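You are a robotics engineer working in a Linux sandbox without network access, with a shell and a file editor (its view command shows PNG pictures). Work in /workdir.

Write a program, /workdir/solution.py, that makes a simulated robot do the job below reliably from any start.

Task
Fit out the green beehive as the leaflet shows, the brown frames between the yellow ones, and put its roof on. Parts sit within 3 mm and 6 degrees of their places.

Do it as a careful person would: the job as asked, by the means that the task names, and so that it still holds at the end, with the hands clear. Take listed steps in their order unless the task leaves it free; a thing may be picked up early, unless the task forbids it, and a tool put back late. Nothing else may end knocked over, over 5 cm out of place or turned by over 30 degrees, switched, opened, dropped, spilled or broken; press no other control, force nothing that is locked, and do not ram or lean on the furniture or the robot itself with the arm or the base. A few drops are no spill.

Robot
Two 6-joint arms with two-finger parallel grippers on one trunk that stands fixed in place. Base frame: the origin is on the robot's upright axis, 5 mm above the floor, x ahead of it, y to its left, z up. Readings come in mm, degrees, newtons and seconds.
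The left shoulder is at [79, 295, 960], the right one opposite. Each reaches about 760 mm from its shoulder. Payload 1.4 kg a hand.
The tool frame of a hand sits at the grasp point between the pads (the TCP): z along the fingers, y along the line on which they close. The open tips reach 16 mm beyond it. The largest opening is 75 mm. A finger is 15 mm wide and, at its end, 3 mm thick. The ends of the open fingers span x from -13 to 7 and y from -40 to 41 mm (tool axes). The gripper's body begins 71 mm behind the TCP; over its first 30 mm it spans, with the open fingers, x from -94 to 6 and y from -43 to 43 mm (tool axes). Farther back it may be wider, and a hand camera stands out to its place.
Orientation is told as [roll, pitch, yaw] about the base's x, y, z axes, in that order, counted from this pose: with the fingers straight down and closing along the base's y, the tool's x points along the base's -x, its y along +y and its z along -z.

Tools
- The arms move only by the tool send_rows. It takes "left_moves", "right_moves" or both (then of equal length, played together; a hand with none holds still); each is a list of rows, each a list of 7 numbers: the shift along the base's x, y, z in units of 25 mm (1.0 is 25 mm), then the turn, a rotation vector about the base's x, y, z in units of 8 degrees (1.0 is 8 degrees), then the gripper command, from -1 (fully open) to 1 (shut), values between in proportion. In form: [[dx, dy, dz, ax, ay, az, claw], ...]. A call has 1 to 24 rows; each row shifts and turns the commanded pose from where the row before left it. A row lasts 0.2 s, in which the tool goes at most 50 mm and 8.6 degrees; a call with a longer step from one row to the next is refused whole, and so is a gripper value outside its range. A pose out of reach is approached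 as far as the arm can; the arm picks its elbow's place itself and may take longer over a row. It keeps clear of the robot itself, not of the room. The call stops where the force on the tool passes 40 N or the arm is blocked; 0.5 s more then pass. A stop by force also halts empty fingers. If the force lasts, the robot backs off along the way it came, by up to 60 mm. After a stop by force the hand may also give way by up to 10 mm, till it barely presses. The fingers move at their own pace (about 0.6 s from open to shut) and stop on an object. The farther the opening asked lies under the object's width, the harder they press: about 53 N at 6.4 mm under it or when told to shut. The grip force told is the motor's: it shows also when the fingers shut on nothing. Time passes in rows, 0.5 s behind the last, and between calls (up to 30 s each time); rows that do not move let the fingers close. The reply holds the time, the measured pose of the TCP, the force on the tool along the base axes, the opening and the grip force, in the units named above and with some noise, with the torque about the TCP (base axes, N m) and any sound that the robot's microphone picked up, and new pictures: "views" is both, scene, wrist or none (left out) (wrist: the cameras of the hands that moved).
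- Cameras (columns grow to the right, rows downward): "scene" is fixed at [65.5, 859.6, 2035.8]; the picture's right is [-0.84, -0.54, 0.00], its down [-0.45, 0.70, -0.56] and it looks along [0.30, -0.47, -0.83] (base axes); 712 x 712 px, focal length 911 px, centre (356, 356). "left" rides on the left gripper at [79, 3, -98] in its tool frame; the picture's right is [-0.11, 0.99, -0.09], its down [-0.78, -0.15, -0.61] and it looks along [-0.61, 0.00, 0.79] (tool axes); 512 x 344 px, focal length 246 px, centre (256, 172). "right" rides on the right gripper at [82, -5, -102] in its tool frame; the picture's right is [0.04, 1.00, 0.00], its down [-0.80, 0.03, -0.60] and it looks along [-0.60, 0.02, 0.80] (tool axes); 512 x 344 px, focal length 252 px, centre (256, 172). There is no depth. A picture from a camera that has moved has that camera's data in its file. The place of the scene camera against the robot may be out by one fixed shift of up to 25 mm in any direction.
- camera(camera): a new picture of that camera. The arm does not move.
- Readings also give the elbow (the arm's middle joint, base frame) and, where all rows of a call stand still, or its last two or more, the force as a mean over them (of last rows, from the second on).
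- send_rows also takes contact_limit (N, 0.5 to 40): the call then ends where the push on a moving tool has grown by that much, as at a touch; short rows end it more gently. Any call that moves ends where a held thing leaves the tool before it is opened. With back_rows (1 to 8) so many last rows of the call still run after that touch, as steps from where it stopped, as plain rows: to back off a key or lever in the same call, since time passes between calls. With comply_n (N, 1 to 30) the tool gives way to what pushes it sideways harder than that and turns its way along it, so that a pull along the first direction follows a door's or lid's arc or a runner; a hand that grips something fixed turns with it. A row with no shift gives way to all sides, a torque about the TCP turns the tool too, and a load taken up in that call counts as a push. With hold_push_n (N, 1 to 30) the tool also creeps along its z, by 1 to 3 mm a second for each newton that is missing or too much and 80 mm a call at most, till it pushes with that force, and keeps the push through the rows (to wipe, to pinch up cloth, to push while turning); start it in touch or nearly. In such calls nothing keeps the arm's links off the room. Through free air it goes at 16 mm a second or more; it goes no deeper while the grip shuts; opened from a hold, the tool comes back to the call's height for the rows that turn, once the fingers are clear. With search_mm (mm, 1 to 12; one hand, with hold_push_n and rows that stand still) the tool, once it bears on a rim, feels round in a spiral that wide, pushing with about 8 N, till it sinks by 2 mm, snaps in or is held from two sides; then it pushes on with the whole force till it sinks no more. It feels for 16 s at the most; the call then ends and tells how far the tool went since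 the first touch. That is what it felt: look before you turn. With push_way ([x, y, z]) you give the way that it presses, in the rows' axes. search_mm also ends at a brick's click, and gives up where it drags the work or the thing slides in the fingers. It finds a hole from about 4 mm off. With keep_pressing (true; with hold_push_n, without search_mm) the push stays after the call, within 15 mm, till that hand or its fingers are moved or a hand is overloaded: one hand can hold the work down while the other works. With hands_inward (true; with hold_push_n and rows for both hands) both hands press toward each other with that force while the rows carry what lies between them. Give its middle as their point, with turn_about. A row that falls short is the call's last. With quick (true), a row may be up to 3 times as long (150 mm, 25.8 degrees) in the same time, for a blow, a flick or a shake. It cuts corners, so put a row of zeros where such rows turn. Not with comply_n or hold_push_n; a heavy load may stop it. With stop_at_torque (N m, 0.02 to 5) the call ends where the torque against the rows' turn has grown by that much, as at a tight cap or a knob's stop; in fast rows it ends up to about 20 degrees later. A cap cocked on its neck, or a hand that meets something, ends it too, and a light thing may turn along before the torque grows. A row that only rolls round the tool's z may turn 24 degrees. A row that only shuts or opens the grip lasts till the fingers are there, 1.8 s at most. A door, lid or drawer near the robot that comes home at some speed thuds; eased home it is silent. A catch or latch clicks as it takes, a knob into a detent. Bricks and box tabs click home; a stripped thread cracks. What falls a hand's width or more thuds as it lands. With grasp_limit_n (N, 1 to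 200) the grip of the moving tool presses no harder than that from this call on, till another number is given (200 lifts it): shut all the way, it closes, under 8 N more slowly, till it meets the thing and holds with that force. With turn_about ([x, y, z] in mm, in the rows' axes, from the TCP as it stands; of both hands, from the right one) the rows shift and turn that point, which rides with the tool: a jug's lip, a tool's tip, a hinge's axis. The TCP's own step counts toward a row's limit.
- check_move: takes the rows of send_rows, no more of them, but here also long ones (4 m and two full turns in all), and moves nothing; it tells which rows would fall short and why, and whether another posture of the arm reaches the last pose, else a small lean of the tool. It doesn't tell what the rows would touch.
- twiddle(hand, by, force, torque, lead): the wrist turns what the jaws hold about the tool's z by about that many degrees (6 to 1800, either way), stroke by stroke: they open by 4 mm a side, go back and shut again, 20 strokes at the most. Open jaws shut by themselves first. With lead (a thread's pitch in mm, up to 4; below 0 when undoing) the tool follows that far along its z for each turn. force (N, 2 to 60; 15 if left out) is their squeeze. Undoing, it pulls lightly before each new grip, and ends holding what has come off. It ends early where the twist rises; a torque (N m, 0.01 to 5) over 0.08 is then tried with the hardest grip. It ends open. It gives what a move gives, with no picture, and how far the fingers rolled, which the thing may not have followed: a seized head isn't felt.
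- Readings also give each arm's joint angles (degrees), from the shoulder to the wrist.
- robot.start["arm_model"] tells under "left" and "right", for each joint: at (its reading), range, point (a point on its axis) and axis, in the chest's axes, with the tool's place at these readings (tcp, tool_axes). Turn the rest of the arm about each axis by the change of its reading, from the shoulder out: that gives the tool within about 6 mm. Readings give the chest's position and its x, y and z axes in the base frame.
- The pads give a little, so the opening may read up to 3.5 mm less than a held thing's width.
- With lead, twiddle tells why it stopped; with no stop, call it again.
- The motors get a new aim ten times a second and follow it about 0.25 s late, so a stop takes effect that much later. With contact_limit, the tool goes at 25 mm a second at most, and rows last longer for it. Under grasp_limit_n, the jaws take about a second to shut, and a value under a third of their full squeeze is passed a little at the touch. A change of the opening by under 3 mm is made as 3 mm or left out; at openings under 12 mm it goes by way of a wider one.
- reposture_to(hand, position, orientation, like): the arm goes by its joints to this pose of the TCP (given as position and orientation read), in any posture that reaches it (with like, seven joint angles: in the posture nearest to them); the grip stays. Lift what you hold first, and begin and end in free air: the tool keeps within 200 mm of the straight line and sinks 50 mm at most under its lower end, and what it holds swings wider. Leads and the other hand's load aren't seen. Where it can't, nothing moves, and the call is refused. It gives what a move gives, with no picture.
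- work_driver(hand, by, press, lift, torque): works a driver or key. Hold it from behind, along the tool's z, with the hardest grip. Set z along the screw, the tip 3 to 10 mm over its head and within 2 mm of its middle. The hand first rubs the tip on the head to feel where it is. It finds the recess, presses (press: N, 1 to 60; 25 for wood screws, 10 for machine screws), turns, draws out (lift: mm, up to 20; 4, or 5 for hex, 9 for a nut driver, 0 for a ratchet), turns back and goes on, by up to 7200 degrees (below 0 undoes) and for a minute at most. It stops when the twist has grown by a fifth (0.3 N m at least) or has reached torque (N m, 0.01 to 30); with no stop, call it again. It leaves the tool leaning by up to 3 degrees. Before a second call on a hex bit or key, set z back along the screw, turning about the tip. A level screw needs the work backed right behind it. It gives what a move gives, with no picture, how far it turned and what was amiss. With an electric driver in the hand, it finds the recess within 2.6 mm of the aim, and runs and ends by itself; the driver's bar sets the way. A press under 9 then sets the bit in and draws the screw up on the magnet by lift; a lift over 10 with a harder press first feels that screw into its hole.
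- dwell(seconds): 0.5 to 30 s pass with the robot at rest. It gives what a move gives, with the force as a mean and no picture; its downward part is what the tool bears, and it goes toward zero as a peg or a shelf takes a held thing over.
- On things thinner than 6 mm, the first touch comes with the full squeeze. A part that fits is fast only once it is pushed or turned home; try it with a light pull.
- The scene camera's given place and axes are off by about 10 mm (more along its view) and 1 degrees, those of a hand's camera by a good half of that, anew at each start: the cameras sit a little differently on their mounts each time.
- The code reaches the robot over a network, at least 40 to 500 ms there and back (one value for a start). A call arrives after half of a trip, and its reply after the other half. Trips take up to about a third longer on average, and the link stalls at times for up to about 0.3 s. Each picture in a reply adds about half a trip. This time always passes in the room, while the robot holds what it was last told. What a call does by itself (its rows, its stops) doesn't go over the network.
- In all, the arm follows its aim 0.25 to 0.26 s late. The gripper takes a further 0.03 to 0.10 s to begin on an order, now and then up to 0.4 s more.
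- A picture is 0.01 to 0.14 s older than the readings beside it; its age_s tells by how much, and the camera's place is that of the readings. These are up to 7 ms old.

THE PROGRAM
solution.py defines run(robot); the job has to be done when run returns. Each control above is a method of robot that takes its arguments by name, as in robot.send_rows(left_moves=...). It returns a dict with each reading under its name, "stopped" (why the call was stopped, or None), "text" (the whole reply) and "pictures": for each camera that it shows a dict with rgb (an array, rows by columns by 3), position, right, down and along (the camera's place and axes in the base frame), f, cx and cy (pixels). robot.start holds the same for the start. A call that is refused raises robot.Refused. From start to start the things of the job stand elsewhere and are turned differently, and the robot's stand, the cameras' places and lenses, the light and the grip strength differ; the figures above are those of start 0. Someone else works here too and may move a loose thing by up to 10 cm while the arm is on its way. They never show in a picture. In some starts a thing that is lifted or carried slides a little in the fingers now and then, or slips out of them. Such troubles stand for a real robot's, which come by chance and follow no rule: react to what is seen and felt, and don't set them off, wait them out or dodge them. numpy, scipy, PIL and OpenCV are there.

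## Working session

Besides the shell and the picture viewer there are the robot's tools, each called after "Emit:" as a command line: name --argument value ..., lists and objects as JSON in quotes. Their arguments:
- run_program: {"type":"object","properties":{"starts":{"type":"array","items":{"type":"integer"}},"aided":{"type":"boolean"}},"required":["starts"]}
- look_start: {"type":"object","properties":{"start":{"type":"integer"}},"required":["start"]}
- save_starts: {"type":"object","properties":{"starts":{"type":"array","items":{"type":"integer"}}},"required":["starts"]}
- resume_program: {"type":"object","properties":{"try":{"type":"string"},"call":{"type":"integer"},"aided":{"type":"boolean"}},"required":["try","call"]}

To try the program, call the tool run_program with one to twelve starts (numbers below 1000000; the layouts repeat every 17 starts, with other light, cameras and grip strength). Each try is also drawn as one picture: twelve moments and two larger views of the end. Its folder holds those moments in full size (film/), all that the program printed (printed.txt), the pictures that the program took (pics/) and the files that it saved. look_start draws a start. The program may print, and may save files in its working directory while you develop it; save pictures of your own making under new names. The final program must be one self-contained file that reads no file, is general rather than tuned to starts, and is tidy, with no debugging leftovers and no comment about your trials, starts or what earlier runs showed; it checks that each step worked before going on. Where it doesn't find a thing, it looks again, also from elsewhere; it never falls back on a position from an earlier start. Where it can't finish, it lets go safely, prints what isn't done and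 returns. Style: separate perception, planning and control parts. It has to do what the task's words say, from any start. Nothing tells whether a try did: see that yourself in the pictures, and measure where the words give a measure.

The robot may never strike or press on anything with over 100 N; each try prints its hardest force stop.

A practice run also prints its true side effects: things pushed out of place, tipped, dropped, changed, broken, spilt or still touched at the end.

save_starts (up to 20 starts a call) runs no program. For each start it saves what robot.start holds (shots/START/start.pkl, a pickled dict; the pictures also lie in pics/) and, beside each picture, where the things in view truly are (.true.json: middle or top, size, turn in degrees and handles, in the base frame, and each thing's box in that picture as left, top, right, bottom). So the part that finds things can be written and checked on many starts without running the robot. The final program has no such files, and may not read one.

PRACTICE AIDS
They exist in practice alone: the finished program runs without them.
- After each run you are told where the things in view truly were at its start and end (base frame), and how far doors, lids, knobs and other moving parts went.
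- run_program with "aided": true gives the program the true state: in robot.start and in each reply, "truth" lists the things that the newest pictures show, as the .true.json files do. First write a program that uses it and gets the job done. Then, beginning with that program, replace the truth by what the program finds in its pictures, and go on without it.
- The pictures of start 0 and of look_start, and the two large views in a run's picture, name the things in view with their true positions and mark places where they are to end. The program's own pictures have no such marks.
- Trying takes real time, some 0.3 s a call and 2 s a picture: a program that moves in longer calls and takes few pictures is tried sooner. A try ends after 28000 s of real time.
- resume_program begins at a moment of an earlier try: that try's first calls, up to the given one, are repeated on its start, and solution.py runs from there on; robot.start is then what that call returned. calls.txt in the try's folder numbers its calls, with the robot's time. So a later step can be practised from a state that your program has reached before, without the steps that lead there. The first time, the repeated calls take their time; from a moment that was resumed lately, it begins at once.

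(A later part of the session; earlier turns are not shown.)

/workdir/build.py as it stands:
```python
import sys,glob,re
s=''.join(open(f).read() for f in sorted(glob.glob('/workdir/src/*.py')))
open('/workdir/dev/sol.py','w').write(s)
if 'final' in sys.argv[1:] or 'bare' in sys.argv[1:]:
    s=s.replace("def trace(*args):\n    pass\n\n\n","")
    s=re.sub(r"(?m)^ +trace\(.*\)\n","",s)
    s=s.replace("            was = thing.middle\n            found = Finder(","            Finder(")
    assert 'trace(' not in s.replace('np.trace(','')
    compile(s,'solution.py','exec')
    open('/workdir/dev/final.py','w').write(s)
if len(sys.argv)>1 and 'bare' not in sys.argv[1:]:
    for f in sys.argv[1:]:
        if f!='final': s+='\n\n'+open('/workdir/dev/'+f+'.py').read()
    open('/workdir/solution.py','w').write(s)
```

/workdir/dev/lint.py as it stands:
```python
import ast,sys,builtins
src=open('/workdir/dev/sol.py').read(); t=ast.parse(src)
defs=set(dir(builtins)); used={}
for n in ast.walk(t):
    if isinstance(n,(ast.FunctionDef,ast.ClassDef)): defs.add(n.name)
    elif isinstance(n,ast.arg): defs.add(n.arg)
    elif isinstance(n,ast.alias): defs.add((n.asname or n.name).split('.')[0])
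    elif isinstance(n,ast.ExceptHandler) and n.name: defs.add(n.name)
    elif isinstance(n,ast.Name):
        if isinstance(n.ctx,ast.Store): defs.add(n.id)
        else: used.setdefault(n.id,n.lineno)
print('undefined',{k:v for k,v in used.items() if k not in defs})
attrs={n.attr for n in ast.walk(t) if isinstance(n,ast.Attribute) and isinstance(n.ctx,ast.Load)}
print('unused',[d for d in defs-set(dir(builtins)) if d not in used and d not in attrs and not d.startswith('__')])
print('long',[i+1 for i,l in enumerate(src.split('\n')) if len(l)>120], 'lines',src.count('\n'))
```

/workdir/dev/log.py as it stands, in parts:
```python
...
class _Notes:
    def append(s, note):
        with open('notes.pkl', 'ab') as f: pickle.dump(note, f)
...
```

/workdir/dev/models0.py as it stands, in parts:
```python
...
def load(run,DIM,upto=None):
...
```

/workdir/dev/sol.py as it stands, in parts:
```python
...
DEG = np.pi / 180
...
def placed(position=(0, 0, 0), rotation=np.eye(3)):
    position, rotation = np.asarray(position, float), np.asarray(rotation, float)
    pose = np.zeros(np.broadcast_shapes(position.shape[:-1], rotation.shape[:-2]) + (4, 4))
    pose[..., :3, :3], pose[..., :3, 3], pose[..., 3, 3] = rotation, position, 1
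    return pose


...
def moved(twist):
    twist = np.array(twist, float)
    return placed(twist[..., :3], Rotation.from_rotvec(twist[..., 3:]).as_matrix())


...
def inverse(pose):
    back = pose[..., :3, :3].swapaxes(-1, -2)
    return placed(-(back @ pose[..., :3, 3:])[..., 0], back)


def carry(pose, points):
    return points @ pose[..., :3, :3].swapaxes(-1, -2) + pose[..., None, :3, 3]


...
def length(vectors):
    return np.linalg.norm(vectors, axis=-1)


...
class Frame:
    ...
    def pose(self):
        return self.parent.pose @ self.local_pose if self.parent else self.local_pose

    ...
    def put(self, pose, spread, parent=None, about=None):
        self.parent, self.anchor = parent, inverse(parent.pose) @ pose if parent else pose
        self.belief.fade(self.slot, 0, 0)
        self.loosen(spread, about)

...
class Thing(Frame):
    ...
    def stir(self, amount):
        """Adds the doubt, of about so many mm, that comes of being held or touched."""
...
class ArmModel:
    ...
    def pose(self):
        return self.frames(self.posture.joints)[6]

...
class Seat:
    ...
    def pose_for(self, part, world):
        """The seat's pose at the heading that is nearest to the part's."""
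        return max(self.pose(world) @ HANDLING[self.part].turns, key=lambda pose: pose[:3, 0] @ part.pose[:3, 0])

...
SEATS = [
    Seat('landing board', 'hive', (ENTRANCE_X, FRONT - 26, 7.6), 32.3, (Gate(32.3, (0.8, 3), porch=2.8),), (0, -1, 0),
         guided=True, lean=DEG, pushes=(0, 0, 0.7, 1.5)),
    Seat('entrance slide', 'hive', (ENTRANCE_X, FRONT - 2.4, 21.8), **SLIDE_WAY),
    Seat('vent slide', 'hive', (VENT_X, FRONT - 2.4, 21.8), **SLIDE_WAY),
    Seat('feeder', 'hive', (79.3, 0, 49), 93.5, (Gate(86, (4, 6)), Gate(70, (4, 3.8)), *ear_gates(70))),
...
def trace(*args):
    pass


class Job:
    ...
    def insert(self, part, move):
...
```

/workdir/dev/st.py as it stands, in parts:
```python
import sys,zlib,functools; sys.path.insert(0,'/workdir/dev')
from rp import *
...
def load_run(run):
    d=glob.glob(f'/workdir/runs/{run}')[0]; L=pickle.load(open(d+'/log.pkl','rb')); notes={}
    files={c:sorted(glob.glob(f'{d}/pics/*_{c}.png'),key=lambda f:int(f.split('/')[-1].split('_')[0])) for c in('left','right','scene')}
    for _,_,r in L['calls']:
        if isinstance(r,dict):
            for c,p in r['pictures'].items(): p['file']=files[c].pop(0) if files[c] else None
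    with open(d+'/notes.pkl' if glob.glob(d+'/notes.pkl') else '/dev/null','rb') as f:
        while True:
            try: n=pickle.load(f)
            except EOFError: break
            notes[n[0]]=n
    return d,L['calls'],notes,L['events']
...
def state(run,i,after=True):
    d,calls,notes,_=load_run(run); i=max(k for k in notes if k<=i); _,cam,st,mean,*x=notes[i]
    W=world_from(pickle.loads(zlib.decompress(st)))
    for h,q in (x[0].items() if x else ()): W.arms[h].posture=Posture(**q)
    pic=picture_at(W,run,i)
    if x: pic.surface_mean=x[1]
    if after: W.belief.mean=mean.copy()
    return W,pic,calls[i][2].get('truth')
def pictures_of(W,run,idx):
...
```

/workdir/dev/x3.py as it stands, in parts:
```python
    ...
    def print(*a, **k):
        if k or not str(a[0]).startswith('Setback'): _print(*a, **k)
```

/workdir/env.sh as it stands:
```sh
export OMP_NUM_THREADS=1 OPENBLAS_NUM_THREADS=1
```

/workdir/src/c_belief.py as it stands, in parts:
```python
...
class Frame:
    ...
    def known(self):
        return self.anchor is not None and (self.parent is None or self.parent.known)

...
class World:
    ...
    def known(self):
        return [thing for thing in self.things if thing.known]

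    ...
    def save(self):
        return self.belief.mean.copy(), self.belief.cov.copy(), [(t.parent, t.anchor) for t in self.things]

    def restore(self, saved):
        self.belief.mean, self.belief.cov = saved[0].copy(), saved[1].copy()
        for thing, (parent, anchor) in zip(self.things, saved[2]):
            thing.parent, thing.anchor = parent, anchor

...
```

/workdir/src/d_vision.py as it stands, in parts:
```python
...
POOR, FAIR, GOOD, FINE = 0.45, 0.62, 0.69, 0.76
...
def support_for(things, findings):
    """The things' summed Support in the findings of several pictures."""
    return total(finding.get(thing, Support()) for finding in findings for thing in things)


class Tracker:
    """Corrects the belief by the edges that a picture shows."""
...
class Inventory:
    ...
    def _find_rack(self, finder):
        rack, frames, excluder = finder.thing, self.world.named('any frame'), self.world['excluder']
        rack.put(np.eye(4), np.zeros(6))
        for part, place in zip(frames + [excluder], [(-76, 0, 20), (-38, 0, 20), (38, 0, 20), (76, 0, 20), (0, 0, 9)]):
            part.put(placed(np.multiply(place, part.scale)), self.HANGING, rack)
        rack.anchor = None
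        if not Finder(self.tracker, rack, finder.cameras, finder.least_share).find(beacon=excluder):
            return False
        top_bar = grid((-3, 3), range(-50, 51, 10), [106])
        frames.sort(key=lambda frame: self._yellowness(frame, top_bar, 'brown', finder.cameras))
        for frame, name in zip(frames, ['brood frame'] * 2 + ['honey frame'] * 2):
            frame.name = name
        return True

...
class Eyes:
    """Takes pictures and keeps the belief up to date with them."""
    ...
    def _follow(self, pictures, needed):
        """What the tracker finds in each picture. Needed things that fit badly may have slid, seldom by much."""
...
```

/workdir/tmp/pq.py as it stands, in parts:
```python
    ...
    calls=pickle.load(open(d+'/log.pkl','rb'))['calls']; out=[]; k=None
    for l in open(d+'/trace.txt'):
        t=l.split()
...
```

```bash
cd /workdir; . ./env.sh; python dev/st.py 1.5 029_168:714 029_168:715; tmp/t 029_168 630 690 150
```

```text
637 before grasp [-0.4 0.5 -0.1 -0.6 -0.3 0.0] gap 38.9 rack:81/399 honey:75/73
640 lifted [-0.6 -0.1 -0.2 -0.9 -0.5 0.2] gap 16.2 honey:65/128
657 before grasp [0.4 -0.4 0.5 0.1 0.0 -0.1] gap 38.1 honey:84/105
662 MOVE ('honey frame', 'l44 w17 [0.0 16.7 94.2]', 1.0, 'seat')
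670 lookout [ 23. 9. 66. 82. 9. 106.]
679 hover 85.0 aim [0. 0.] [0.7 -0.5 89.7] [-0.0 -0.1 -0.1] max 89.7 hive:80/404,82/374 honey:75/100,72/68
679 lined [ 0.6 -0.5] [0.7 -0.5 89.7] [-0.0 -0.1 -0.1] max 89.7 
682 stroke [0.5 -1.3 80.2] [-0.3 -0.0 -0.0] max 80.4 hive:80/474,82/372 honey:73/98,63/71
686 hover 21.7 aim [0. 0.] [0.5 -0.2 25.8] [-0.1 -0.1 0.1] max 26.0 hive:81/448,82/342 honey:74/37,60/34
686 lined [ 0.5 -0.1] [0.5 -0.2 25.8] [-0.1 -0.1 0.1] max 26.0 
689 stroke [2.4 -0.7 13.3] [2.3 -1.7 1.0] max 15.9 hive:81/401,83/341 honey:47/18,62/42
```

View /workdir/tmp/a.png

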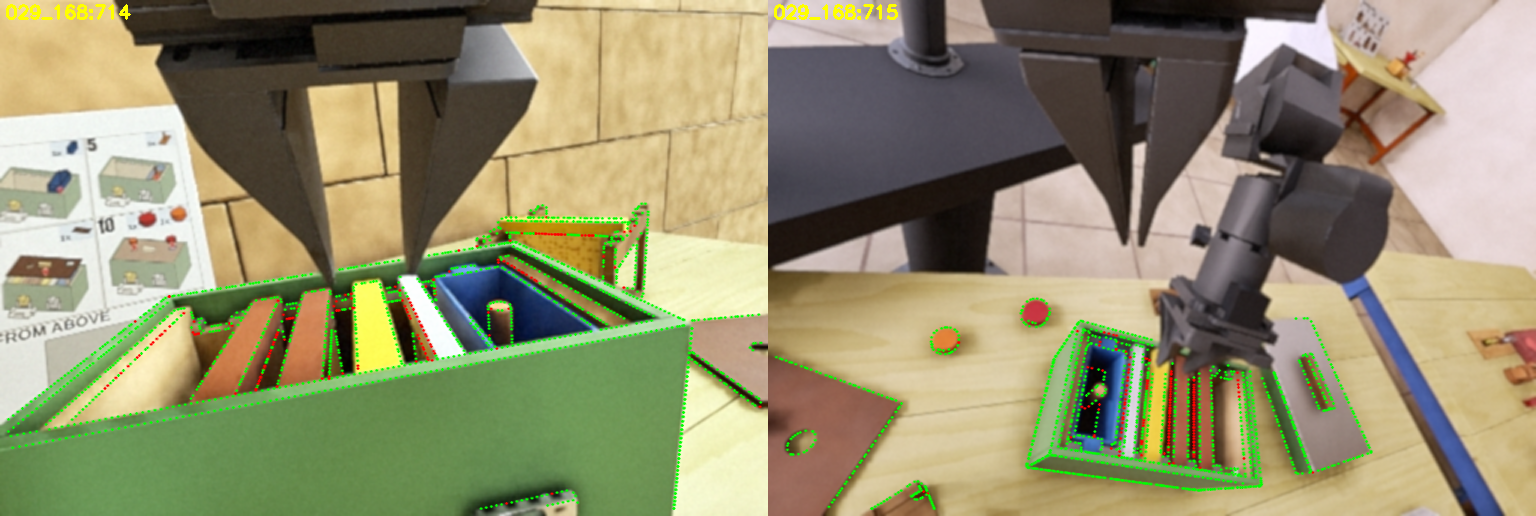

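```bash
cd /workdir; . ./env.sh; cat > tmp/ear.py <<'E'
# would the inspection notice a frame with one ear on a spacer?  (belief displaced instead of the frame)
import sys; sys.path.insert(0,'/workdir/dev')
from st import *
rng=np.random.default_rng(0); tot=[]
for d in sorted(glob.glob('/workdir/runs/'+sys.argv[1].replace('_','_start'))):
    run=d.split('/')[-1]; _,calls,notes,_=load_run(run); T=[l.split() for l in open(d+'/trace.txt')]
    m=max(int(t[0]) for t in T if t[1]=='MOVE' and t[2]=="('honey"); s=next(int(t[0]) for t in T if t[1]=='SEATED' and int(t[0])>m)
    idx=sorted(k for k in notes if k>s)[:3]
    W,_,_=state(run,idx[0],False); pics=pictures_of(W,run,idx)
    E=Eyes.__new__(Eyes); E.world=W; E.tracker=Tracker(W); start=W.save(); out=[]
    for t in [t for t in W.known() if 'frame' in t.name or t.name in('excluder','feeder')]:
        res=[]
        for bad in (0,1):
            W.restore(start); p0=t.pose; ear=(119-{'feeder':49,'excluder':15.7}.get(t.name,27.1)); sy,sx=rng.choice([-1,1],2)
            piv=placed(np.array([0,62*sy,ear])*t.scale); D=piv@moved(np.r_[0,0,0,3*sy,1.5*sx,1.2*sx*sy]*DEG*bad)@inverse(piv)
            t.anchor=t.anchor@D; p1=t.middle
            f=E._follow(pics,eval(sys.argv[2])); sp=support_for([t],f); mv=length(t.middle-p1); res+=[sp.share,mv]
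        tot.append(res); out.append(f'{t.name[:1]}{res[0]:.2f}/{res[1]:.1f}>{res[2]:.2f}/{res[3]:.1f}')
    print(run[-3:],*out); load_run.cache_clear()
tot=np.array(tot); print('false',((tot[:,0]<FAIR)|(tot[:,1]>2.5)).mean(),'caught',((tot[:,2]<FAIR)|(tot[:,3]>2.5)).mean())
E
timeout 550 python tmp/ear.py '029_16[2-9]' '()'; grep -n -A22 "^class Support" src/d_vision.py; grep -n -A12 "def stir" src/c_belief.py
```

```text
162 f0.71/0.1>0.63/0.2 e0.71/0.2>0.52/0.2 b0.80/0.2>0.58/0.1 h0.83/0.6>0.56/0.3 h0.77/0.1>0.58/0.3 b0.68/0.2>0.56/0.1
163 f0.80/0.6>0.65/0.6 e0.73/0.6>0.52/0.6 h0.80/0.9>0.52/0.6 h0.78/0.6>0.66/0.4 b0.80/0.7>0.72/0.6 b0.79/0.7>0.58/0.7
164 f0.68/0.1>0.62/0.1 e0.65/0.1>0.47/0.1 b0.80/0.2>0.54/0.2 h0.77/0.7>0.49/0.5 b0.64/0.3>0.52/0.2 h0.82/0.3>0.70/1.1
165 f0.73/0.2>0.52/0.2 e0.63/0.2>0.61/0.1 b0.69/0.2>0.53/0.2 h0.61/0.2>0.44/0.1 b0.60/0.1>0.47/0.2 h0.79/1.0>0.33/0.7
166 f0.70/0.0>0.56/0.0 e0.67/0.1>0.46/0.0 b0.78/0.0>0.50/0.1 h0.63/0.1>0.59/0.1 b0.63/0.2>0.54/0.2 h0.74/0.4>0.62/0.5
167 f0.76/0.1>0.46/0.1 e0.76/0.2>0.57/0.2 h0.77/0.2>0.64/0.2 b0.69/0.3>0.55/0.2 h0.86/0.3>0.80/0.3 b0.82/0.2>0.61/0.2
168 f0.65/0.5>0.59/0.5 e0.80/0.6>0.66/0.5 b0.55/0.6>0.65/0.6 h0.84/0.9>0.47/1.3 h0.70/0.6>0.79/0.6 b0.71/0.6>0.71/0.6
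169 f0.72/0.2>0.59/0.2 e0.62/0.3>0.59/0.2 b0.75/0.2>0.65/0.2 b0.75/0.1>0.64/0.1 h0.85/0.1>0.77/0.5 h0.76/0.3>0.63/0.4
false 0.08333333333333333 caught 0.6458333333333334
264:class Support:
265-    """How many edge points of a thing were expected in the lit parts of a picture, and how many were found."""
266-    expected: float = 0.0
267-    found: float = 0.0
268-
269-    def __add__(self, other):
270-        return Support(self.expected + other.expected, self.found + other.found)
271-
272-    @property
273-    def share(self):
274-        return self.found / (self.expected + 2)
275-
276-    @property
277-    def merit(self):
278-        return self.found - 0.6 * self.expected
279-
280-    def under(self, share):
281-        return self.expected > 20 and self.share < share
282-
283-    @property
284-    def is_lacking(self):
285-        """A shadow over one edge is enough to spoil the share of a thing that shows but little."""
286-        return self.under(POOR - 5 / (self.expected + 2))
117:    def stir(self, amount):
118-        """Adds the doubt, of about so many mm, that comes of being held or touched."""
119-        if isinstance(self.parent, ArmModel):
120-            self.loosen(amount * np.array([1, 0.3, 1, 0.5, 1.5, 0.5]), self.parent.pose @ placed(PAD_MIDDLE))
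121-        else:
122-            tips, turns = 0.5 * (self.parent is not None), 45 / self.shape.radius
123-            self.loosen(amount * np.array([1, 1, tips, tips * turns, tips * turns, turns]), placed(self.middle))
124-
125-
126-def overlap(first, first_pose, second, second_pose):
127-    """How deep two things at these poses reach into each other; below 0, how far they are apart."""
128-    pairs = (first, first_pose), (second, second_pose)
129-    return -min(solid.shape.distance(carry(inverse(place) @ pose, thing.skin) / solid.scale).min()
```

```bash
cd /workdir; . ./env.sh; time timeout 570 python tmp/ear.py '029_16[2-9]' '[t]'; sed -n '/^class Tracker/,/^class Finder/p' src/d_vision.py | head -130; sed -n 286,296p src/d_vision.py
```

```text
162 f0.71/0.1>0.63/0.2 e0.71/0.2>0.72/2.8 b0.80/0.2>0.78/3.7 h0.83/0.6>0.83/3.0 h0.77/0.1>0.75/2.3 b0.68/0.2>0.75/2.5
163 f0.80/0.6>0.76/2.3 e0.73/0.6>0.71/13.8 h0.80/0.9>0.83/3.4 h0.78/0.6>0.76/2.9 b0.80/0.7>0.72/0.6 b0.79/0.7>0.72/1.7
164 f0.68/0.1>0.62/0.1 e0.65/0.1>0.66/3.2 b0.80/0.2>0.77/2.8 h0.77/0.7>0.49/0.5 b0.64/0.3>0.60/3.2 h0.82/0.3>0.70/1.1
165 f0.73/0.2>0.62/2.8 e0.63/0.2>0.61/0.1 b0.69/0.2>0.53/0.2 h0.61/0.2>0.44/0.1 b0.60/0.1>0.47/0.2 h0.79/1.0>0.79/3.9
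166 f0.70/0.0>0.68/2.0 e0.79/2.0>0.78/3.2 b0.78/0.0>0.50/0.1 h0.63/0.1>0.59/0.1 b0.63/0.2>0.54/0.2 h0.74/0.4>0.62/0.5
167 f0.76/0.1>0.72/2.8 e0.76/0.2>0.74/2.7 h0.77/0.2>0.72/3.9 b0.69/0.3>0.73/2.8 h0.86/0.3>0.80/0.3 b0.82/0.2>0.80/1.5
168 f0.65/0.5>0.59/0.5 e0.80/0.6>0.80/2.6 b0.55/0.6>0.65/0.6 h0.84/0.9>0.83/3.2 h0.70/0.6>0.79/0.6 b0.71/0.6>0.71/0.6
169 f0.72/0.2>0.68/2.2 e0.62/0.3>0.59/0.2 b0.75/0.2>0.65/0.2 b0.75/0.1>0.75/2.1 h0.85/0.1>0.77/0.5 h0.76/0.3>0.63/0.4
false 0.08333333333333333 caught 0.6041666666666666
class Tracker:
    """Corrects the belief by the edges that a picture shows."""

    def __init__(self, world):
        self.world, self.belief = world, world.belief
        self.random = np.random.default_rng(0)

    def outlines(self, picture, things, **manner):
        camera, poses = picture.pose, {thing: thing.pose for thing in self.world.known()}
        outlines = [Outline(picture, camera, thing, poses[thing], poses.items(), **manner) for thing in things]
        return [outline for outline in outlines if outline.weights.sum() > 4]

    def absorb(self, picture, things=None, least_share=0.35):
        """Returns each thing's Support. A picture that fits badly as a whole leaves the belief as it was."""
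        with self.world.at(picture.postures):
            outlines = self.outlines(picture, things or self.world.known())
            links = {outline.thing: self._link(picture, outline.thing) for outline in outlines}
            doubts = {outline.thing: self._doubt(outline, links[outline.thing]) for outline in outlines}
            before, supports, things = self.belief.mean.copy(), {}, list(links)
            if not things:
                return supports
            if max(doubts.values()) > 4:
                self._align_roughly(picture, {thing: links[thing] for thing in things if doubts[thing] > 3},
                                    max(doubts.values()))
            for reach in (7, 3):
                matches = [Matches(outline, reach) for outline in self.outlines(picture, things)]
                for blur in np.geomspace(0.45 * reach, 0.8, 5):
                    gain = self._step(picture, matches, links, blur, before, supports)
                things = [thing for thing in things if supports.get(thing, Support()).share > 0.25]
            if total(supports.values()).share > least_share:
                self.belief.cov = (gain + gain.T) / 2
            else:
                self.belief.mean = before
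            return supports

    def _link(self, picture, thing):
        """How the thing's pose against the camera, about its middle, and its size go with the unknowns."""
        motion = adjoint(inverse(thing.middle_pose)) @ (thing.jacobian() - picture.carrier.jacobian())
        return np.vstack([motion, self.belief.columns(thing.scale_slot, [[1]])])

    def _doubt(self, outline, link):
        """By about how many pixels the outline may be off."""
        thing, picture = outline.thing, outline.picture
        variances = np.diag(link @ self.belief.cov @ link.T)
        spread = np.sqrt(variances[:3].sum() + variances[3:].sum() * thing.shape.radius ** 2 / 2)
        return spread * picture.focal / max(length(thing.middle - picture.pose[:3, 3]), thing.shape.radius)

    def _align_roughly(self, picture, links, doubt):
        """Moves the mean to the best of many draws from the belief, drawn ever closer round the best."""
        values, vectors = np.linalg.eigh(self.belief.cov)
        root, view = vectors * np.sqrt(np.maximum(values, 0)), inverse(picture.pose)
        spread, best = 1.2, np.zeros((1, len(root)))
        outlines = self.outlines(picture, list(links), width=4, spacing=9)
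        while spread * doubt > 1.5:
            draws = np.vstack([best, np.resize(best, (400, len(root)))
                               + spread * self.random.normal(size=(400, len(root))) @ root.T])
            scores = np.zeros(len(draws))
            for outline in outlines:
                thing, changes = outline.thing, draws @ links[outline.thing].T
                points = outline.points * (thing.scale + changes[:, 6:, None]) - thing.shape.middle * thing.scale
                pixels = picture.pixels(carry(view @ thing.middle_pose @ moved(changes[:, :6]), points))
                scores += rough_scores(outline, pixels, np.clip(0.4 * spread * doubt, 2.5, 8))
            spread, best = 0.6 * spread, draws[np.argsort(-scores)[:8]]
        self.belief.mean = self.belief.mean + best[0]

    def _step(self, picture, all_matches, links, blur, before, supports):
        """One Gauss-Newton step of the Kalman update; returns the covariance that would follow."""
        belief, view = self.belief, inverse(picture.pose)
        information, push = np.zeros_like(belief.cov), np.zeros_like(before)
        for matches in all_matches:
            outline, thing = matches.outline, matches.outline.thing
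            to_camera, arms = view @ thing.middle_pose, (outline.points - thing.shape.middle) * thing.scale
            seen = carry(to_camera, arms)
            misses, weights = matches.pull(picture.pixels(seen), blur)
            supports[thing] = Support(outline.weights @ matches.lit, weights @ matches.lit)
            slopes = matches.slopes(seen) @ to_camera[:3, :3]
            slopes = np.c_[slopes, np.cross(arms, slopes), (slopes * outline.points).sum(1)]
            weighted = slopes.T * weights / blur ** 2
            # The edge points of one thing err together by this much, however many they are.
            common = (0.15 + 0.2 * length(to_camera[:3, 3]) / picture.focal) \
                / np.r_[1, 1, 1, [thing.shape.radius] * 3, thing.shape.radius / 2]
            weighted = links[thing].T @ np.linalg.solve(np.eye(7) + weighted @ slopes * common ** 2, weighted)
            information += weighted @ slopes @ links[thing]
            push += weighted @ misses
        gain = np.linalg.solve(np.eye(len(before)) + belief.cov @ information, belief.cov)
        belief.mean = before + gain @ (push + information @ (belief.mean - before))
        return gain


WORK_AREA = np.array([[200.0, -620], [860, 680]])
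UPRIGHT = np.eye(4)[None]


def around(point, reach):
    return point[:2] + np.array([[-reach], [reach]])


class Finder:
        return self.under(POOR - 5 / (self.expected + 2))

    def beats(self, other, share=0.08, points=3):
        return self.share > max(other.share + share, 0.55) and self.found > other.found + points


def total(supports):
    return sum(supports, Support())


def support_for(things, findings):
real	2m32.827s
user	2m31.742s
sys	0m0.828s
```

```bash
cd /workdir; . ./env.sh; cat > tmp/ear2.py <<'E'
import sys; sys.path.insert(0,'/workdir/dev')
from st import *
rng=np.random.default_rng(0); tot=[]
for d in sorted(glob.glob('/workdir/runs/'+sys.argv[1].replace('_','_start'))):
    run=d.split('/')[-1]; _,calls,notes,_=load_run(run); T=[l.split() for l in open(d+'/trace.txt')]
    m=max(int(t[0]) for t in T if t[1]=='MOVE' and t[2]=="('honey"); s=next(int(t[0]) for t in T if t[1]=='SEATED' and int(t[0])>m)
    idx=sorted(k for k in notes if k>s)[:3]
    W,_,_=state(run,idx[0],False); pics=pictures_of(W,run,idx)
    E=Eyes.__new__(Eyes); E.world=W; E.tracker=Tracker(W); start=W.save()
    for t in [t for t in W.known() if 'frame' in t.name or t.name in('excluder','feeder')]:
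        W.restore(start); seat=min((s for s in SEATS if s.part==t.name),key=lambda s:length((s.pose(W)-t.pose)[:3,3]))
        for bad in (0,1):
            ear=(119-{'feeder':49,'excluder':15.7}.get(t.name,27.1)); sy,sx=rng.choice([-1,1],2); res=[bad,SEATS.index(seat)]
            piv=placed(np.array([0,62*sy,ear])*t.scale); D=piv@moved(np.r_[0,0,0,3*sy,1.5*sx,1.2*sx*sy]*DEG*bad)@inverse(piv)
            for amount in (1,3,5):
                W.restore(start); t.put(seat.pose_for(t,W)@D,np.zeros(6),W['hive']); t.stir(amount)
                sp=support_for([t],E._follow(pics,())); miss=inverse(seat.pose_for(t,W)@D)@t.pose; o=carry(miss,t.corners)-t.corners
                res+=[sp.share,length(o.mean(0)),o[:,2].max()]
            tot.append(res)
    load_run.cache_clear()
np.save('tmp/ear_'+sys.argv[2],tot)
E
(timeout 570 python tmp/ear2.py '029_16[2-7]' a & timeout 280 python tmp/ear2.py '029_16[89]' b; timeout 290 python tmp/ear2.py '029_17*' c; wait); python - <<'E'
import numpy as np,glob
np.set_printoptions(precision=2,suppress=True,linewidth=170)
T=np.vstack([np.load(f) for f in glob.glob('tmp/ear_?.npy')]); q=[0,5,25,50,75,95,100]
for bad in (0,1):
    t=T[T[:,0]==bad]; print('bad',bad,len(t))
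    for k,a in ((2,1),(5,3),(8,5)): print(a,'gain',np.percentile(t[:,k]-t[:,2]*(k>2),q),'mid',np.percentile(t[:,k+1],q),'rise',np.percentile(t[:,k+2],q))
E
```

```text
bad 0 72
1 gain [0.48 0.61 0.71 0.75 0.79 0.83 0.86] mid [0.03 0.24 0.51 0.75 1.12 1.7  2.48] rise [-0.16 -0.09  0.    0.08  0.2   0.4   0.63]
3 gain [-0.05 -0.04 -0.01 -0.    0.01  0.03  0.05] mid [0.3  0.62 1.04 1.49 1.98 3.22 4.6 ] rise [-1.06 -0.4  -0.08  0.29  0.94  1.81  2.26]
5 gain [-0.15 -0.03 -0.02 -0.    0.01  0.05  0.13] mid [0.63 0.86 1.45 2.29 3.33 5.42 6.89] rise [-1.95 -0.74 -0.03  0.66  1.26  2.74  3.86]
bad 1 72
1 gain [0.44 0.48 0.56 0.64 0.69 0.76 0.82] mid [0.33 0.52 0.81 1.11 1.57 2.24 2.87] rise [-0.03  0.07  0.3   0.47  0.57  0.83  1.14]
3 gain [-0.03 -0.    0.04  0.07  0.1   0.19  0.26] mid [0.85 1.46 2.08 2.79 3.51 4.69 7.35] rise [0.24 0.87 2.05 3.04 3.76 4.73 6.49]
5 gain [-0.1  -0.    0.05  0.08  0.13  0.24  0.26] mid [0.65 1.74 2.74 3.43 4.26 5.76 9.33] rise [-1.87  0.52  3.37  4.53  5.58  7.08  8.09]
```

```bash
cd /workdir; . ./env.sh; python build.py final; cp solution.py bak/final_v15.py; grep -n -i "#.*\(start\|runs\|trial\|earlier\|debug\)\|open(\|pickle\|truth\|print(" solution.py; sed "s#/workdir/dev/sol.py#/workdir/solution.py#" dev/lint.py > tmp/lintf.py; python tmp/lintf.py; python - <<'E'
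import ast
t=ast.parse(open('/workdir/solution.py').read())
for f in ast.walk(t):
    if isinstance(f,ast.FunctionDef):
        st={n.id for n in ast.walk(f) if isinstance(n,ast.Name) and isinstance(n.ctx,ast.Store)}|{a.arg for a in f.args.args}
        ld={n.id for n in ast.walk(f) if isinstance(n,ast.Name) and isinstance(n.ctx,ast.Load)}
        u=st-ld-{'_','self','cls'}
        if u: print(f.name,u)
E
```

```text
2760:                print('Not done:', ', '.join(seat.part for seat in seats))
2772:            print(f'Setback: {setback}.')
2855:                    print(f'The {part.name} cannot be made out in its place, nor elsewhere.')
2858:                    print(f'Setback: the {part.name} does not sit right.')
undefined {}
unused ['_']
long [] lines 3133
```

Emit:
run_program --starts '[174,175,176,177,178,179,180,181,182,183,184,185]' --aided false

```text
start 174: the program ran to its end; ended at 1985 s after 1094 calls; force stops 0; side effects: none; picture: runs/030_start174/film.png
truly, at the start (base frame, mm): hive box middle [547.0, -77.0, 807.0], turned -69.0 degrees; honey frame middle [466.0, -385.0, 809.0], turned -117.0 degrees; brood frame middle [519.0, -281.0, 809.0], turned -117.0 degrees; brood frame middle [501.0, -316.0, 809.0], turned -117.0 degrees; honey frame middle [449.0, -419.0, 809.0], turned -117.0 degrees; queen excluder middle [484.0, -350.0, 803.0], turned 63.0 degrees; syrup feeder middle [603.0, 197.0, 777.0], turned -119.0 degrees; cork float middle [465.0, 191.0, 773.0], turned -83.0 degrees; crown board middle [302.0, -307.0, 748.0], turned -98.0 degrees; cell plug middle [386.0, -9.0, 747.0], turned -115.0 degrees; feed bung middle [307.0, -59.0, 747.0], turned -85.0 degrees; hive roof middle [568.0, 373.0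, 766.0], turned -9.0 degrees; entrance slide middle [345.0, 189.0, 771.0], turned -106.0 degrees; vent slide middle [361.0, 243.0, 771.0], turned -106.0 degrees; landing board middle [412.0, 94.0, 746.0], turned -111.0 degrees; slide holder middle [359.0, 214.0, 749.0], turned -106.0 degrees
truly, at the end (base frame, mm): hive box middle [548.0, -76.0, 807.0], turned -69.0 degrees; hive roof middle [564.0, -70.0, 899.0], turned -69.0 degrees; entrance slide middle [466.0, -52.0, 787.0], turned -69.0 degrees; landing board middle [454.0, -57.0, 754.0], turned -69.0 degrees; frame rest middle [484.0, -350.0, 794.0], turned -117.0 degrees; slide holder middle [360.0, 214.0, 749.0], turned -107.0 degrees
Setback: the landing board does not go home.
Setback: the float does not sit right.

start 175: the program ran to its end; ended at 1734 s after 1039 calls; force stops 0; side effects: none; picture: runs/030_start175/film.png
truly, at the start (base frame, mm): hive box middle [564.0, -67.0, 805.0], turned -86.0 degrees; honey frame middle [496.0, -277.0, 806.0], turned 86.0 degrees; brood frame middle [498.0, -239.0, 806.0], turned 86.0 degrees; brood frame middle [490.0, -352.0, 806.0], turned 86.0 degrees; honey frame middle [487.0, -389.0, 806.0], turned 86.0 degrees; queen excluder middle [493.0, -314.0, 801.0], turned 86.0 degrees; syrup feeder middle [582.0, 127.0, 776.0], turned -83.0 degrees; cork float middle [454.0, 164.0, 772.0], turned -112.0 degrees; crown board middle [307.0, -350.0, 747.0], turned -111.0 degrees; cell plug middle [294.0, -134.0, 746.0], turned -97.0 degrees; feed bung middle [342.0, -175.0, 746.0], turned -116.0 degrees; hive roof middle [544.0, 320.0, 765.0], turned 3.0 degrees; entrance slide middle [339.0, 117.0, 770.0], turned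 105.0 degrees; vent slide middle [355.0, 164.0, 770.0], turned 81.0 degrees; landing board middle [370.0, -16.0, 745.0], turned -65.0 degrees; slide holder middle [348.0, 146.0, 749.0], turned -99.0 degrees
truly, at the end (base frame, mm): hive box middle [564.0, -67.0, 805.0], turned -86.0 degrees; hive roof middle [581.0, -66.0, 895.0], turned -86.0 degrees; entrance slide middle [494.0, -23.0, 785.0], turned -86.0 degrees; vent slide middle [502.0, -127.0, 785.0], turned -86.0 degrees; landing board middle [482.0, -23.0, 753.0], turned -86.0 degrees; frame rest middle [493.0, -314.0, 792.0], turned -94.0 degrees; slide holder middle [350.0, 146.0, 749.0], turned -100.0 degrees

start 176: the program ran to its end; ended at 2244 s after 1127 calls; force stops 0; side effects: none; picture: runs/030_start176/film.png
truly, at the start (base frame, mm): hive box middle [520.0, 150.0, 800.0], turned -59.0 degrees; honey frame middle [669.0, -55.0, 801.0], turned 63.0 degrees; brood frame middle [619.0, -154.0, 801.0], turned -117.0 degrees; brood frame middle [636.0, -121.0, 801.0], turned 63.0 degrees; honey frame middle [686.0, -22.0, 801.0], turned -117.0 degrees; queen excluder middle [653.0, -88.0, 796.0], turned 63.0 degrees; syrup feeder middle [446.0, 363.0, 771.0], turned 79.0 degrees; cork float middle [603.0, 422.0, 767.0], turned 126.0 degrees; crown board middle [469.0, -202.0, 743.0], turned -77.0 degrees; cell plug middle [444.0, -39.0, 742.0], turned -95.0 degrees; feed bung middle [381.0, -13.0, 742.0], turned -130.0 degrees; hive roof middle [442.0, 544.0, 760.0], turned 36.0 degrees; entrance slide middle [341.0, 251.0, 765.0], turned 113.0 degrees; vent slide middle [314.0, 296.0, 765.0], turned -68.0 degrees; landing board middle [348.0, 155.0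, 741.0], turned -75.0 degrees; slide holder middle [329.0, 271.0, 744.0], turned -68.0 degrees
truly, at the end (base frame, mm): hive box middle [570.0, 142.0, 800.0], turned -59.0 degrees; hive roof middle [584.0, 152.0, 888.0], turned -59.0 degrees; entrance slide middle [489.0, 150.0, 781.0], turned -59.0 degrees; vent slide middle [542.0, 62.0, 781.0], turned -59.0 degrees; landing board middle [478.0, 144.0, 749.0], turned -59.0 degrees; slide holder middle [329.0, 271.0, 744.0], turned -68.0 degrees
Setback: the hive has been moved.
Setback: the left arm does not reach.
Setback: the hive is not where it was.

start 177: the program ran to its end; ended at 1660 s after 962 calls; force stops 0; side effects: none; picture: runs/030_start177/film.png
truly, at the start (base frame, mm): hive box middle [540.0, -38.0, 819.0], turned -97.0 degrees; honey frame middle [525.0, -322.0, 820.0], turned 72.0 degrees; brood frame middle [513.0, -360.0, 820.0], turned 72.0 degrees; brood frame middle [489.0, -436.0, 820.0], turned 72.0 degrees; honey frame middle [476.0, -474.0, 820.0], turned 72.0 degrees; queen excluder middle [501.0, -398.0, 814.0], turned 72.0 degrees; syrup feeder middle [346.0, 140.0, 788.0], turned 176.0 degrees; cork float middle [617.0, 146.0, 783.0], turned 94.0 degrees; crown board middle [304.0, -356.0, 757.0], turned -98.0 degrees; cell plug middle [291.0, -95.0, 757.0], turned -117.0 degrees; feed bung middle [362.0, -182.0, 757.0], turned -62.0 degrees; hive roof middle [513.0, 320.0, 776.0], turned 3.0 degrees; entrance slide middle [423.0, 168.0, 781.0], turned -180.0 degrees; vent slide middle [488.0, 168.0, 781.0], turned -180.0 degrees; landing board middle [338.0, 6.0, 755.0], turned -104.0 degrees; frame rest middle [501.0, -398.0, 805.0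], turned -108.0 degrees
truly, at the end (base frame, mm): hive box middle [540.0, -38.0, 819.0], turned -97.0 degrees; hive roof middle [556.0, -40.0, 914.0], turned -97.0 degrees; entrance slide middle [477.0, 23.0, 798.0], turned -97.0 degrees; vent slide middle [463.0, -87.0, 798.0], turned -97.0 degrees; landing board middle [463.0, 24.0, 763.0], turned -97.0 degrees; frame rest middle [501.0, -397.0, 805.0], turned -108.0 degrees

start 178: the program ran to its end; ended at 1900 s after 985 calls; force stops 0; side effects: none; picture: runs/030_start178/film.png
truly, at the start (base frame, mm): hive box middle [554.0, -62.0, 822.0], turned -106.0 degrees; honey frame middle [515.0, -339.0, 823.0], turned 90.0 degrees; brood frame middle [514.0, -461.0, 823.0], turned -90.0 degrees; brood frame middle [514.0, -421.0, 823.0], turned 90.0 degrees; honey frame middle [515.0, -298.0, 823.0], turned -90.0 degrees; queen excluder middle [515.0, -380.0, 817.0], turned 90.0 degrees; syrup feeder middle [609.0, 127.0, 790.0], turned -96.0 degrees; cork float middle [466.0, 176.0, 786.0], turned -104.0 degrees; crown board middle [334.0, -340.0, 759.0], turned -108.0 degrees; cell plug middle [405.0, -124.0, 758.0], turned -90.0 degrees; feed bung middle [304.0, -101.0, 758.0], turned -98.0 degrees; hive roof middle [609.0, 297.0, 778.0], turned -13.0 degrees; entrance slide middle [362.0, 118.0, 783.0], turned -94.0 degrees; vent slide middle [367.0, 180.0, 783.0], turned -94.0 degrees; landing board middle [386.0, -31.0, 757.0], turned -119.0 degrees; frame rest middle [515.0, -380.0, 808.0], turned -90.0 degrees
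truly, at the end (base frame, mm): hive box middle [554.0, -61.0, 822.0], turned -106.0 degrees; hive roof middle [570.0, -66.0, 919.0], turned -107.0 degrees; entrance slide middle [500.0, 11.0, 800.0], turned -106.0 degrees; vent slide middle [468.0, -98.0, 800.0], turned -106.0 degrees; landing board middle [486.0, 16.0, 765.0], turned -106.0 degrees; frame rest middle [515.0, -380.0, 808.0], turned -90.0 degrees; slide holder middle [367.0, 150.0, 759.0], turned -94.0 degrees

start 179: the program ran to its end; ended at 1792 s after 1055 calls; force stops 0; side effects: none; picture: runs/030_start179/film.png
truly, at the start (base frame, mm): hive box middle [550.0, -103.0, 824.0], turned -98.0 degrees; honey frame middle [498.0, -335.0, 826.0], turned 76.0 degrees; brood frame middle [508.0, -296.0, 826.0], turned 76.0 degrees; brood frame middle [469.0, -452.0, 826.0], turned 76.0 degrees; honey frame middle [479.0, -413.0, 826.0], turned 76.0 degrees; queen excluder middle [488.0, -374.0, 820.0], turned -105.0 degrees; syrup feeder middle [609.0, 170.0, 793.0], turned -102.0 degrees; cork float middle [329.0, 158.0, 789.0], turned 171.0 degrees; crown board middle [293.0, -385.0, 763.0], turned -101.0 degrees; cell plug middle [271.0, -201.0, 762.0], turned -110.0 degrees; feed bung middle [337.0, -74.0, 762.0], turned -128.0 degrees; hive roof middle [500.0, 346.0, 782.0], turned -22.0 degrees; entrance slide middle [470.0, 178.0, 787.0], turned -1.0 degrees; vent slide middle [414.0, 179.0, 787.0], turned -1.0 degrees; landing board middle [317.0, 31.0, 761.0], turned -136.0 degrees; frame rest middle [488.0, -374.0, 811.0], turned -104.0 degrees
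truly, at the end (base frame, mm): hive box middle [550.0, -102.0, 824.0], turned -98.0 degrees; hive roof middle [567.0, -105.0, 920.0], turned 82.0 degrees; entrance slide middle [488.0, -40.0, 804.0], turned -98.0 degrees; vent slide middle [472.0, -150.0, 804.0], turned -98.0 degrees; landing board middle [474.0, -38.0, 769.0], turned -98.0 degrees; frame rest middle [488.0, -374.0, 811.0], turned -104.0 degrees; slide holder middle [439.0, 189.0, 763.0], turned 2.0 degrees
Setback: the hive is not where it was.
Setback: the hive is not where it was.
Setback: the roof is not where it was.

start 180: the program ran to its end; ended at 1673 s after 1002 calls; force stops 0; side effects: none; picture: runs/030_start180/film.png
truly, at the start (base frame, mm): hive box middle [526.0, -90.0, 810.0], turned -105.0 degrees; honey frame middle [502.0, -384.0, 811.0], turned 109.0 degrees; brood frame middle [541.0, -493.0, 811.0], turned 109.0 degrees; brood frame middle [528.0, -457.0, 811.0], turned 109.0 degrees; honey frame middle [489.0, -348.0, 811.0], turned 109.0 degrees; queen excluder middle [515.0, -420.0, 806.0], turned 109.0 degrees; syrup feeder middle [605.0, 106.0, 780.0], turned -98.0 degrees; cork float middle [451.0, 123.0, 776.0], turned -97.0 degrees; crown board middle [315.0, -383.0, 750.0], turned -91.0 degrees; cell plug middle [370.0, -234.0, 750.0], turned -63.0 degrees; feed bung middle [309.0, -139.0, 750.0], turned -92.0 degrees; hive roof middle [521.0, 297.0, 769.0], turned -30.0 degrees; entrance slide middle [348.0, 94.0, 773.0], turned -102.0 degrees; vent slide middle [360.0, 150.0, 773.0], turned -102.0 degrees; landing board middle [317.0, -2.0, 748.0], turned -106.0 degrees; slide holder middle [360.0, 120.0, 751.0], turned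 -102.0 degrees
truly, at the end (base frame, mm): hive box middle [526.0, -89.0, 810.0], turned -105.0 degrees; hive roof middle [542.0, -95.0, 902.0], turned 75.0 degrees; entrance slide middle [474.0, -22.0, 790.0], turned -105.0 degrees; vent slide middle [445.0, -126.0, 790.0], turned -105.0 degrees; landing board middle [461.0, -19.0, 756.0], turned -105.0 degrees; frame rest middle [515.0, -421.0, 796.0], turned -71.0 degrees; slide holder middle [360.0, 122.0, 751.0], turned -99.0 degrees

start 181: the program ran to its end; ended at 2308 s after 1108 calls; force stops 0; side effects: none; picture: runs/030_start181/film.png
truly, at the start (base frame, mm): hive box middle [570.0, -90.0, 816.0], turned -94.0 degrees; honey frame middle [530.0, -384.0, 818.0], turned -123.0 degrees; brood frame middle [552.0, -350.0, 818.0], turned 57.0 degrees; brood frame middle [486.0, -451.0, 818.0], turned 57.0 degrees; honey frame middle [464.0, -485.0, 818.0], turned 57.0 degrees; queen excluder middle [508.0, -418.0, 812.0], turned 57.0 degrees; syrup feeder middle [689.0, 107.0, 785.0], turned -111.0 degrees; cork float middle [367.0, 93.0, 781.0], turned -21.0 degrees; crown board middle [305.0, -343.0, 755.0], turned -106.0 degrees; cell plug middle [356.0, -154.0, 754.0], turned -99.0 degrees; feed bung middle [336.0, -74.0, 754.0], turned -97.0 degrees; hive roof middle [623.0, 298.0, 774.0], turned -27.0 degrees; entrance slide middle [452.0, 174.0, 778.0], turned 146.0 degrees; vent slide middle [500.0, 142.0, 778.0], turned 146.0 degrees; landing board middle [415.0, -5.0, 752.0], turned -98.0 degrees; frame rest middle [508.0, -418.0, 803.0], turned -123.0 degrees
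truly, at the end (base frame, mm): hive box middle [543.0, -104.0, 816.0], turned -93.0 degrees; hive roof middle [560.0, -106.0, 912.0], turned 87.0 degrees; entrance slide middle [475.0, -47.0, 796.0], turned -93.0 degrees; vent slide middle [469.0, -158.0, 796.0], turned -93.0 degrees; landing board middle [462.0, -46.0, 761.0], turned -93.0 degrees; frame rest middle [508.0, -418.0, 803.0], turned -123.0 degrees
Setback: the feeder is not where it was.
Setback: the right arm was stopped: stopped in row 7 (right hand): the held thing left the tool; the commanded pose is now the measured one.

start 182: the program ran to its end; ended at 1753 s after 1030 calls; force stops 0; side effects: none; picture: runs/030_start182/film.png
truly, at the start (base frame, mm): hive box middle [522.0, 79.0, 816.0], turned -73.0 degrees; honey frame middle [593.0, -148.0, 817.0], turned 111.0 degrees; brood frame middle [607.0, -185.0, 817.0], turned 111.0 degrees; brood frame middle [650.0, -296.0, 817.0], turned -69.0 degrees; honey frame middle [635.0, -259.0, 817.0], turned -69.0 degrees; queen excluder middle [621.0, -222.0, 811.0], turned 111.0 degrees; syrup feeder middle [384.0, 273.0, 785.0], turned 72.0 degrees; cork float middle [535.0, 312.0, 781.0], turned 81.0 degrees; crown board middle [412.0, -230.0, 754.0], turned -77.0 degrees; cell plug middle [306.0, 15.0, 754.0], turned -87.0 degrees; feed bung middle [312.0, -90.0, 754.0], turned -116.0 degrees; hive roof middle [432.0, 514.0, 773.0], turned 17.0 degrees; entrance slide middle [284.0, 216.0, 778.0], turned -79.0 degrees; vent slide middle [273.0, 278.0, 778.0], turned -79.0 degrees; landing board middle [329.0, 104.0, 752.0], turned -85.0 degrees; slide holder middle [284.0, 248.0, 755.0], turned -79.0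 degrees
truly, at the end (base frame, mm): hive box middle [522.0, 79.0, 816.0], turned -73.0 degrees; hive roof middle [538.0, 84.0, 910.0], turned -74.0 degrees; entrance slide middle [440.0, 109.0, 795.0], turned -73.0 degrees; vent slide middle [471.0, 4.0, 795.0], turned -73.0 degrees; landing board middle [427.0, 105.0, 761.0], turned -74.0 degrees; slide holder middle [284.0, 246.0, 755.0], turned -78.0 degrees

start 183: the program ran to its end; ended at 1900 s after 949 calls; force stops 0; side effects: none; picture: runs/030_start183/film.png
truly, at the start (base frame, mm): hive box middle [470.0, 195.0, 805.0], turned -70.0 degrees; honey frame middle [601.0, -32.0, 807.0], turned 134.0 degrees; brood frame middle [575.0, -5.0, 807.0], turned 134.0 degrees; brood frame middle [652.0, -86.0, 807.0], turned 134.0 degrees; honey frame middle [677.0, -112.0, 807.0], turned 134.0 degrees; queen excluder middle [626.0, -59.0, 801.0], turned 134.0 degrees; syrup feeder middle [247.0, 282.0, 776.0], turned 15.0 degrees; cork float middle [350.0, 340.0, 773.0], turned -80.0 degrees; crown board middle [436.0, -172.0, 748.0], turned -65.0 degrees; cell plug middle [294.0, 18.0, 748.0], turned -68.0 degrees; feed bung middle [407.0, -17.0, 748.0], turned -95.0 degrees; hive roof middle [318.0, 467.0, 766.0], turned 15.0 degrees; entrance slide middle [448.0, 374.0, 771.0], turned -166.0 degrees; vent slide middle [506.0, 388.0, 771.0], turned -166.0 degrees; landing board middle [324.0, 97.0, 746.0], turned -91.0 degrees; slide holder middle [478.0, 376.0, 750.0], turned -166.0 degrees
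truly, at the end (base frame, mm): hive box middle [484.0, 195.0, 805.0], turned -69.0 degrees; hive roof middle [498.0, 201.0, 893.0], turned -68.0 degrees; entrance slide middle [405.0, 216.0, 786.0], turned -69.0 degrees; vent slide middle [443.0, 121.0, 786.0], turned -69.0 degrees; landing board middle [393.0, 212.0, 754.0], turned -69.0 degrees; slide holder middle [481.0, 377.0, 750.0], turned -166.0 degrees
Setback: the vent slide hangs askew.

start 184: the program ran to its end; ended at 1604 s after 934 calls; force stops 0; side effects: none; picture: runs/030_start184/film.png
truly, at the start (base frame, mm): hive box middle [539.0, -72.0, 812.0], turned -85.0 degrees; honey frame middle [499.0, -342.0, 814.0], turned 79.0 degrees; brood frame middle [492.0, -379.0, 814.0], turned 79.0 degrees; brood frame middle [471.0, -489.0, 814.0], turned -101.0 degrees; honey frame middle [478.0, -452.0, 814.0], turned -101.0 degrees; queen excluder middle [485.0, -416.0, 808.0], turned 79.0 degrees; syrup feeder middle [617.0, 106.0, 783.0], turned -87.0 degrees; cork float middle [501.0, 201.0, 779.0], turned -122.0 degrees; crown board middle [294.0, -402.0, 755.0], turned -100.0 degrees; cell plug middle [280.0, -177.0, 754.0], turned -85.0 degrees; feed bung middle [327.0, -124.0, 754.0], turned -118.0 degrees; hive roof middle [634.0, 286.0, 772.0], turned -28.0 degrees; entrance slide middle [368.0, 92.0, 777.0], turned -102.0 degrees; vent slide middle [381.0, 154.0, 777.0], turned -102.0 degrees; landing board middle [337.0, -37.0, 753.0], turned -101.0 degrees; frame rest middle [485.0, -416.0, 799.0], turned -101.0 degrees
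truly, at the end (base frame, mm): hive box middle [540.0, -72.0, 812.0], turned -85.0 degrees; hive roof middle [555.0, -71.0, 901.0], turned -85.0 degrees; entrance slide middle [470.0, -29.0, 793.0], turned -85.0 degrees; vent slide middle [479.0, -132.0, 793.0], turned -85.0 degrees; landing board middle [458.0, -29.0, 761.0], turned -85.0 degrees; frame rest middle [485.0, -416.0, 799.0], turned -101.0 degrees

start 185: the program ran to its end; ended at 1871 s after 1091 calls; force stops 0; side effects: none; picture: runs/030_start185/film.png
truly, at the start (base frame, mm): hive box middle [521.0, -52.0, 797.0], turned -143.0 degrees; honey frame middle [472.0, -329.0, 798.0], turned 80.0 degrees; brood frame middle [454.0, -434.0, 798.0], turned 80.0 degrees; brood frame middle [478.0, -294.0, 798.0], turned 80.0 degrees; honey frame middle [460.0, -399.0, 798.0], turned 80.0 degrees; queen excluder middle [466.0, -364.0, 793.0], turned 80.0 degrees; syrup feeder middle [694.0, 21.0, 769.0], turned -141.0 degrees; cork float middle [593.0, 129.0, 766.0], turned -105.0 degrees; crown board middle [269.0, -345.0, 742.0], turned -152.0 degrees; cell plug middle [304.0, -177.0, 742.0], turned -106.0 degrees; feed bung middle [335.0, -70.0, 742.0], turned -133.0 degrees; hive roof middle [719.0, 221.0, 759.0], turned -34.0 degrees; entrance slide middle [477.0, 186.0, 764.0], turned -125.0 degrees; vent slide middle [442.0, 135.0, 764.0], turned -125.0 degrees; landing board middle [378.0, 20.0, 741.0], turned -124.0 degrees; frame rest middle [466.0, -364.0, 785.0], turned -100.0 degrees
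truly, at the end (base frame, mm): hive box middle [522.0, -52.0, 797.0], turned -143.0 degrees; hive roof middle [531.0, -63.0, 881.0], turned -144.0 degrees; entrance slide middle [522.0, 26.0, 778.0], turned -143.0 degrees; vent slide middle [444.0, -32.0, 778.0], turned -143.0 degrees; landing board middle [515.0, 36.0, 748.0], turned -144.0 degrees; frame rest middle [466.0, -364.0, 785.0], turned -100.0 degrees
```

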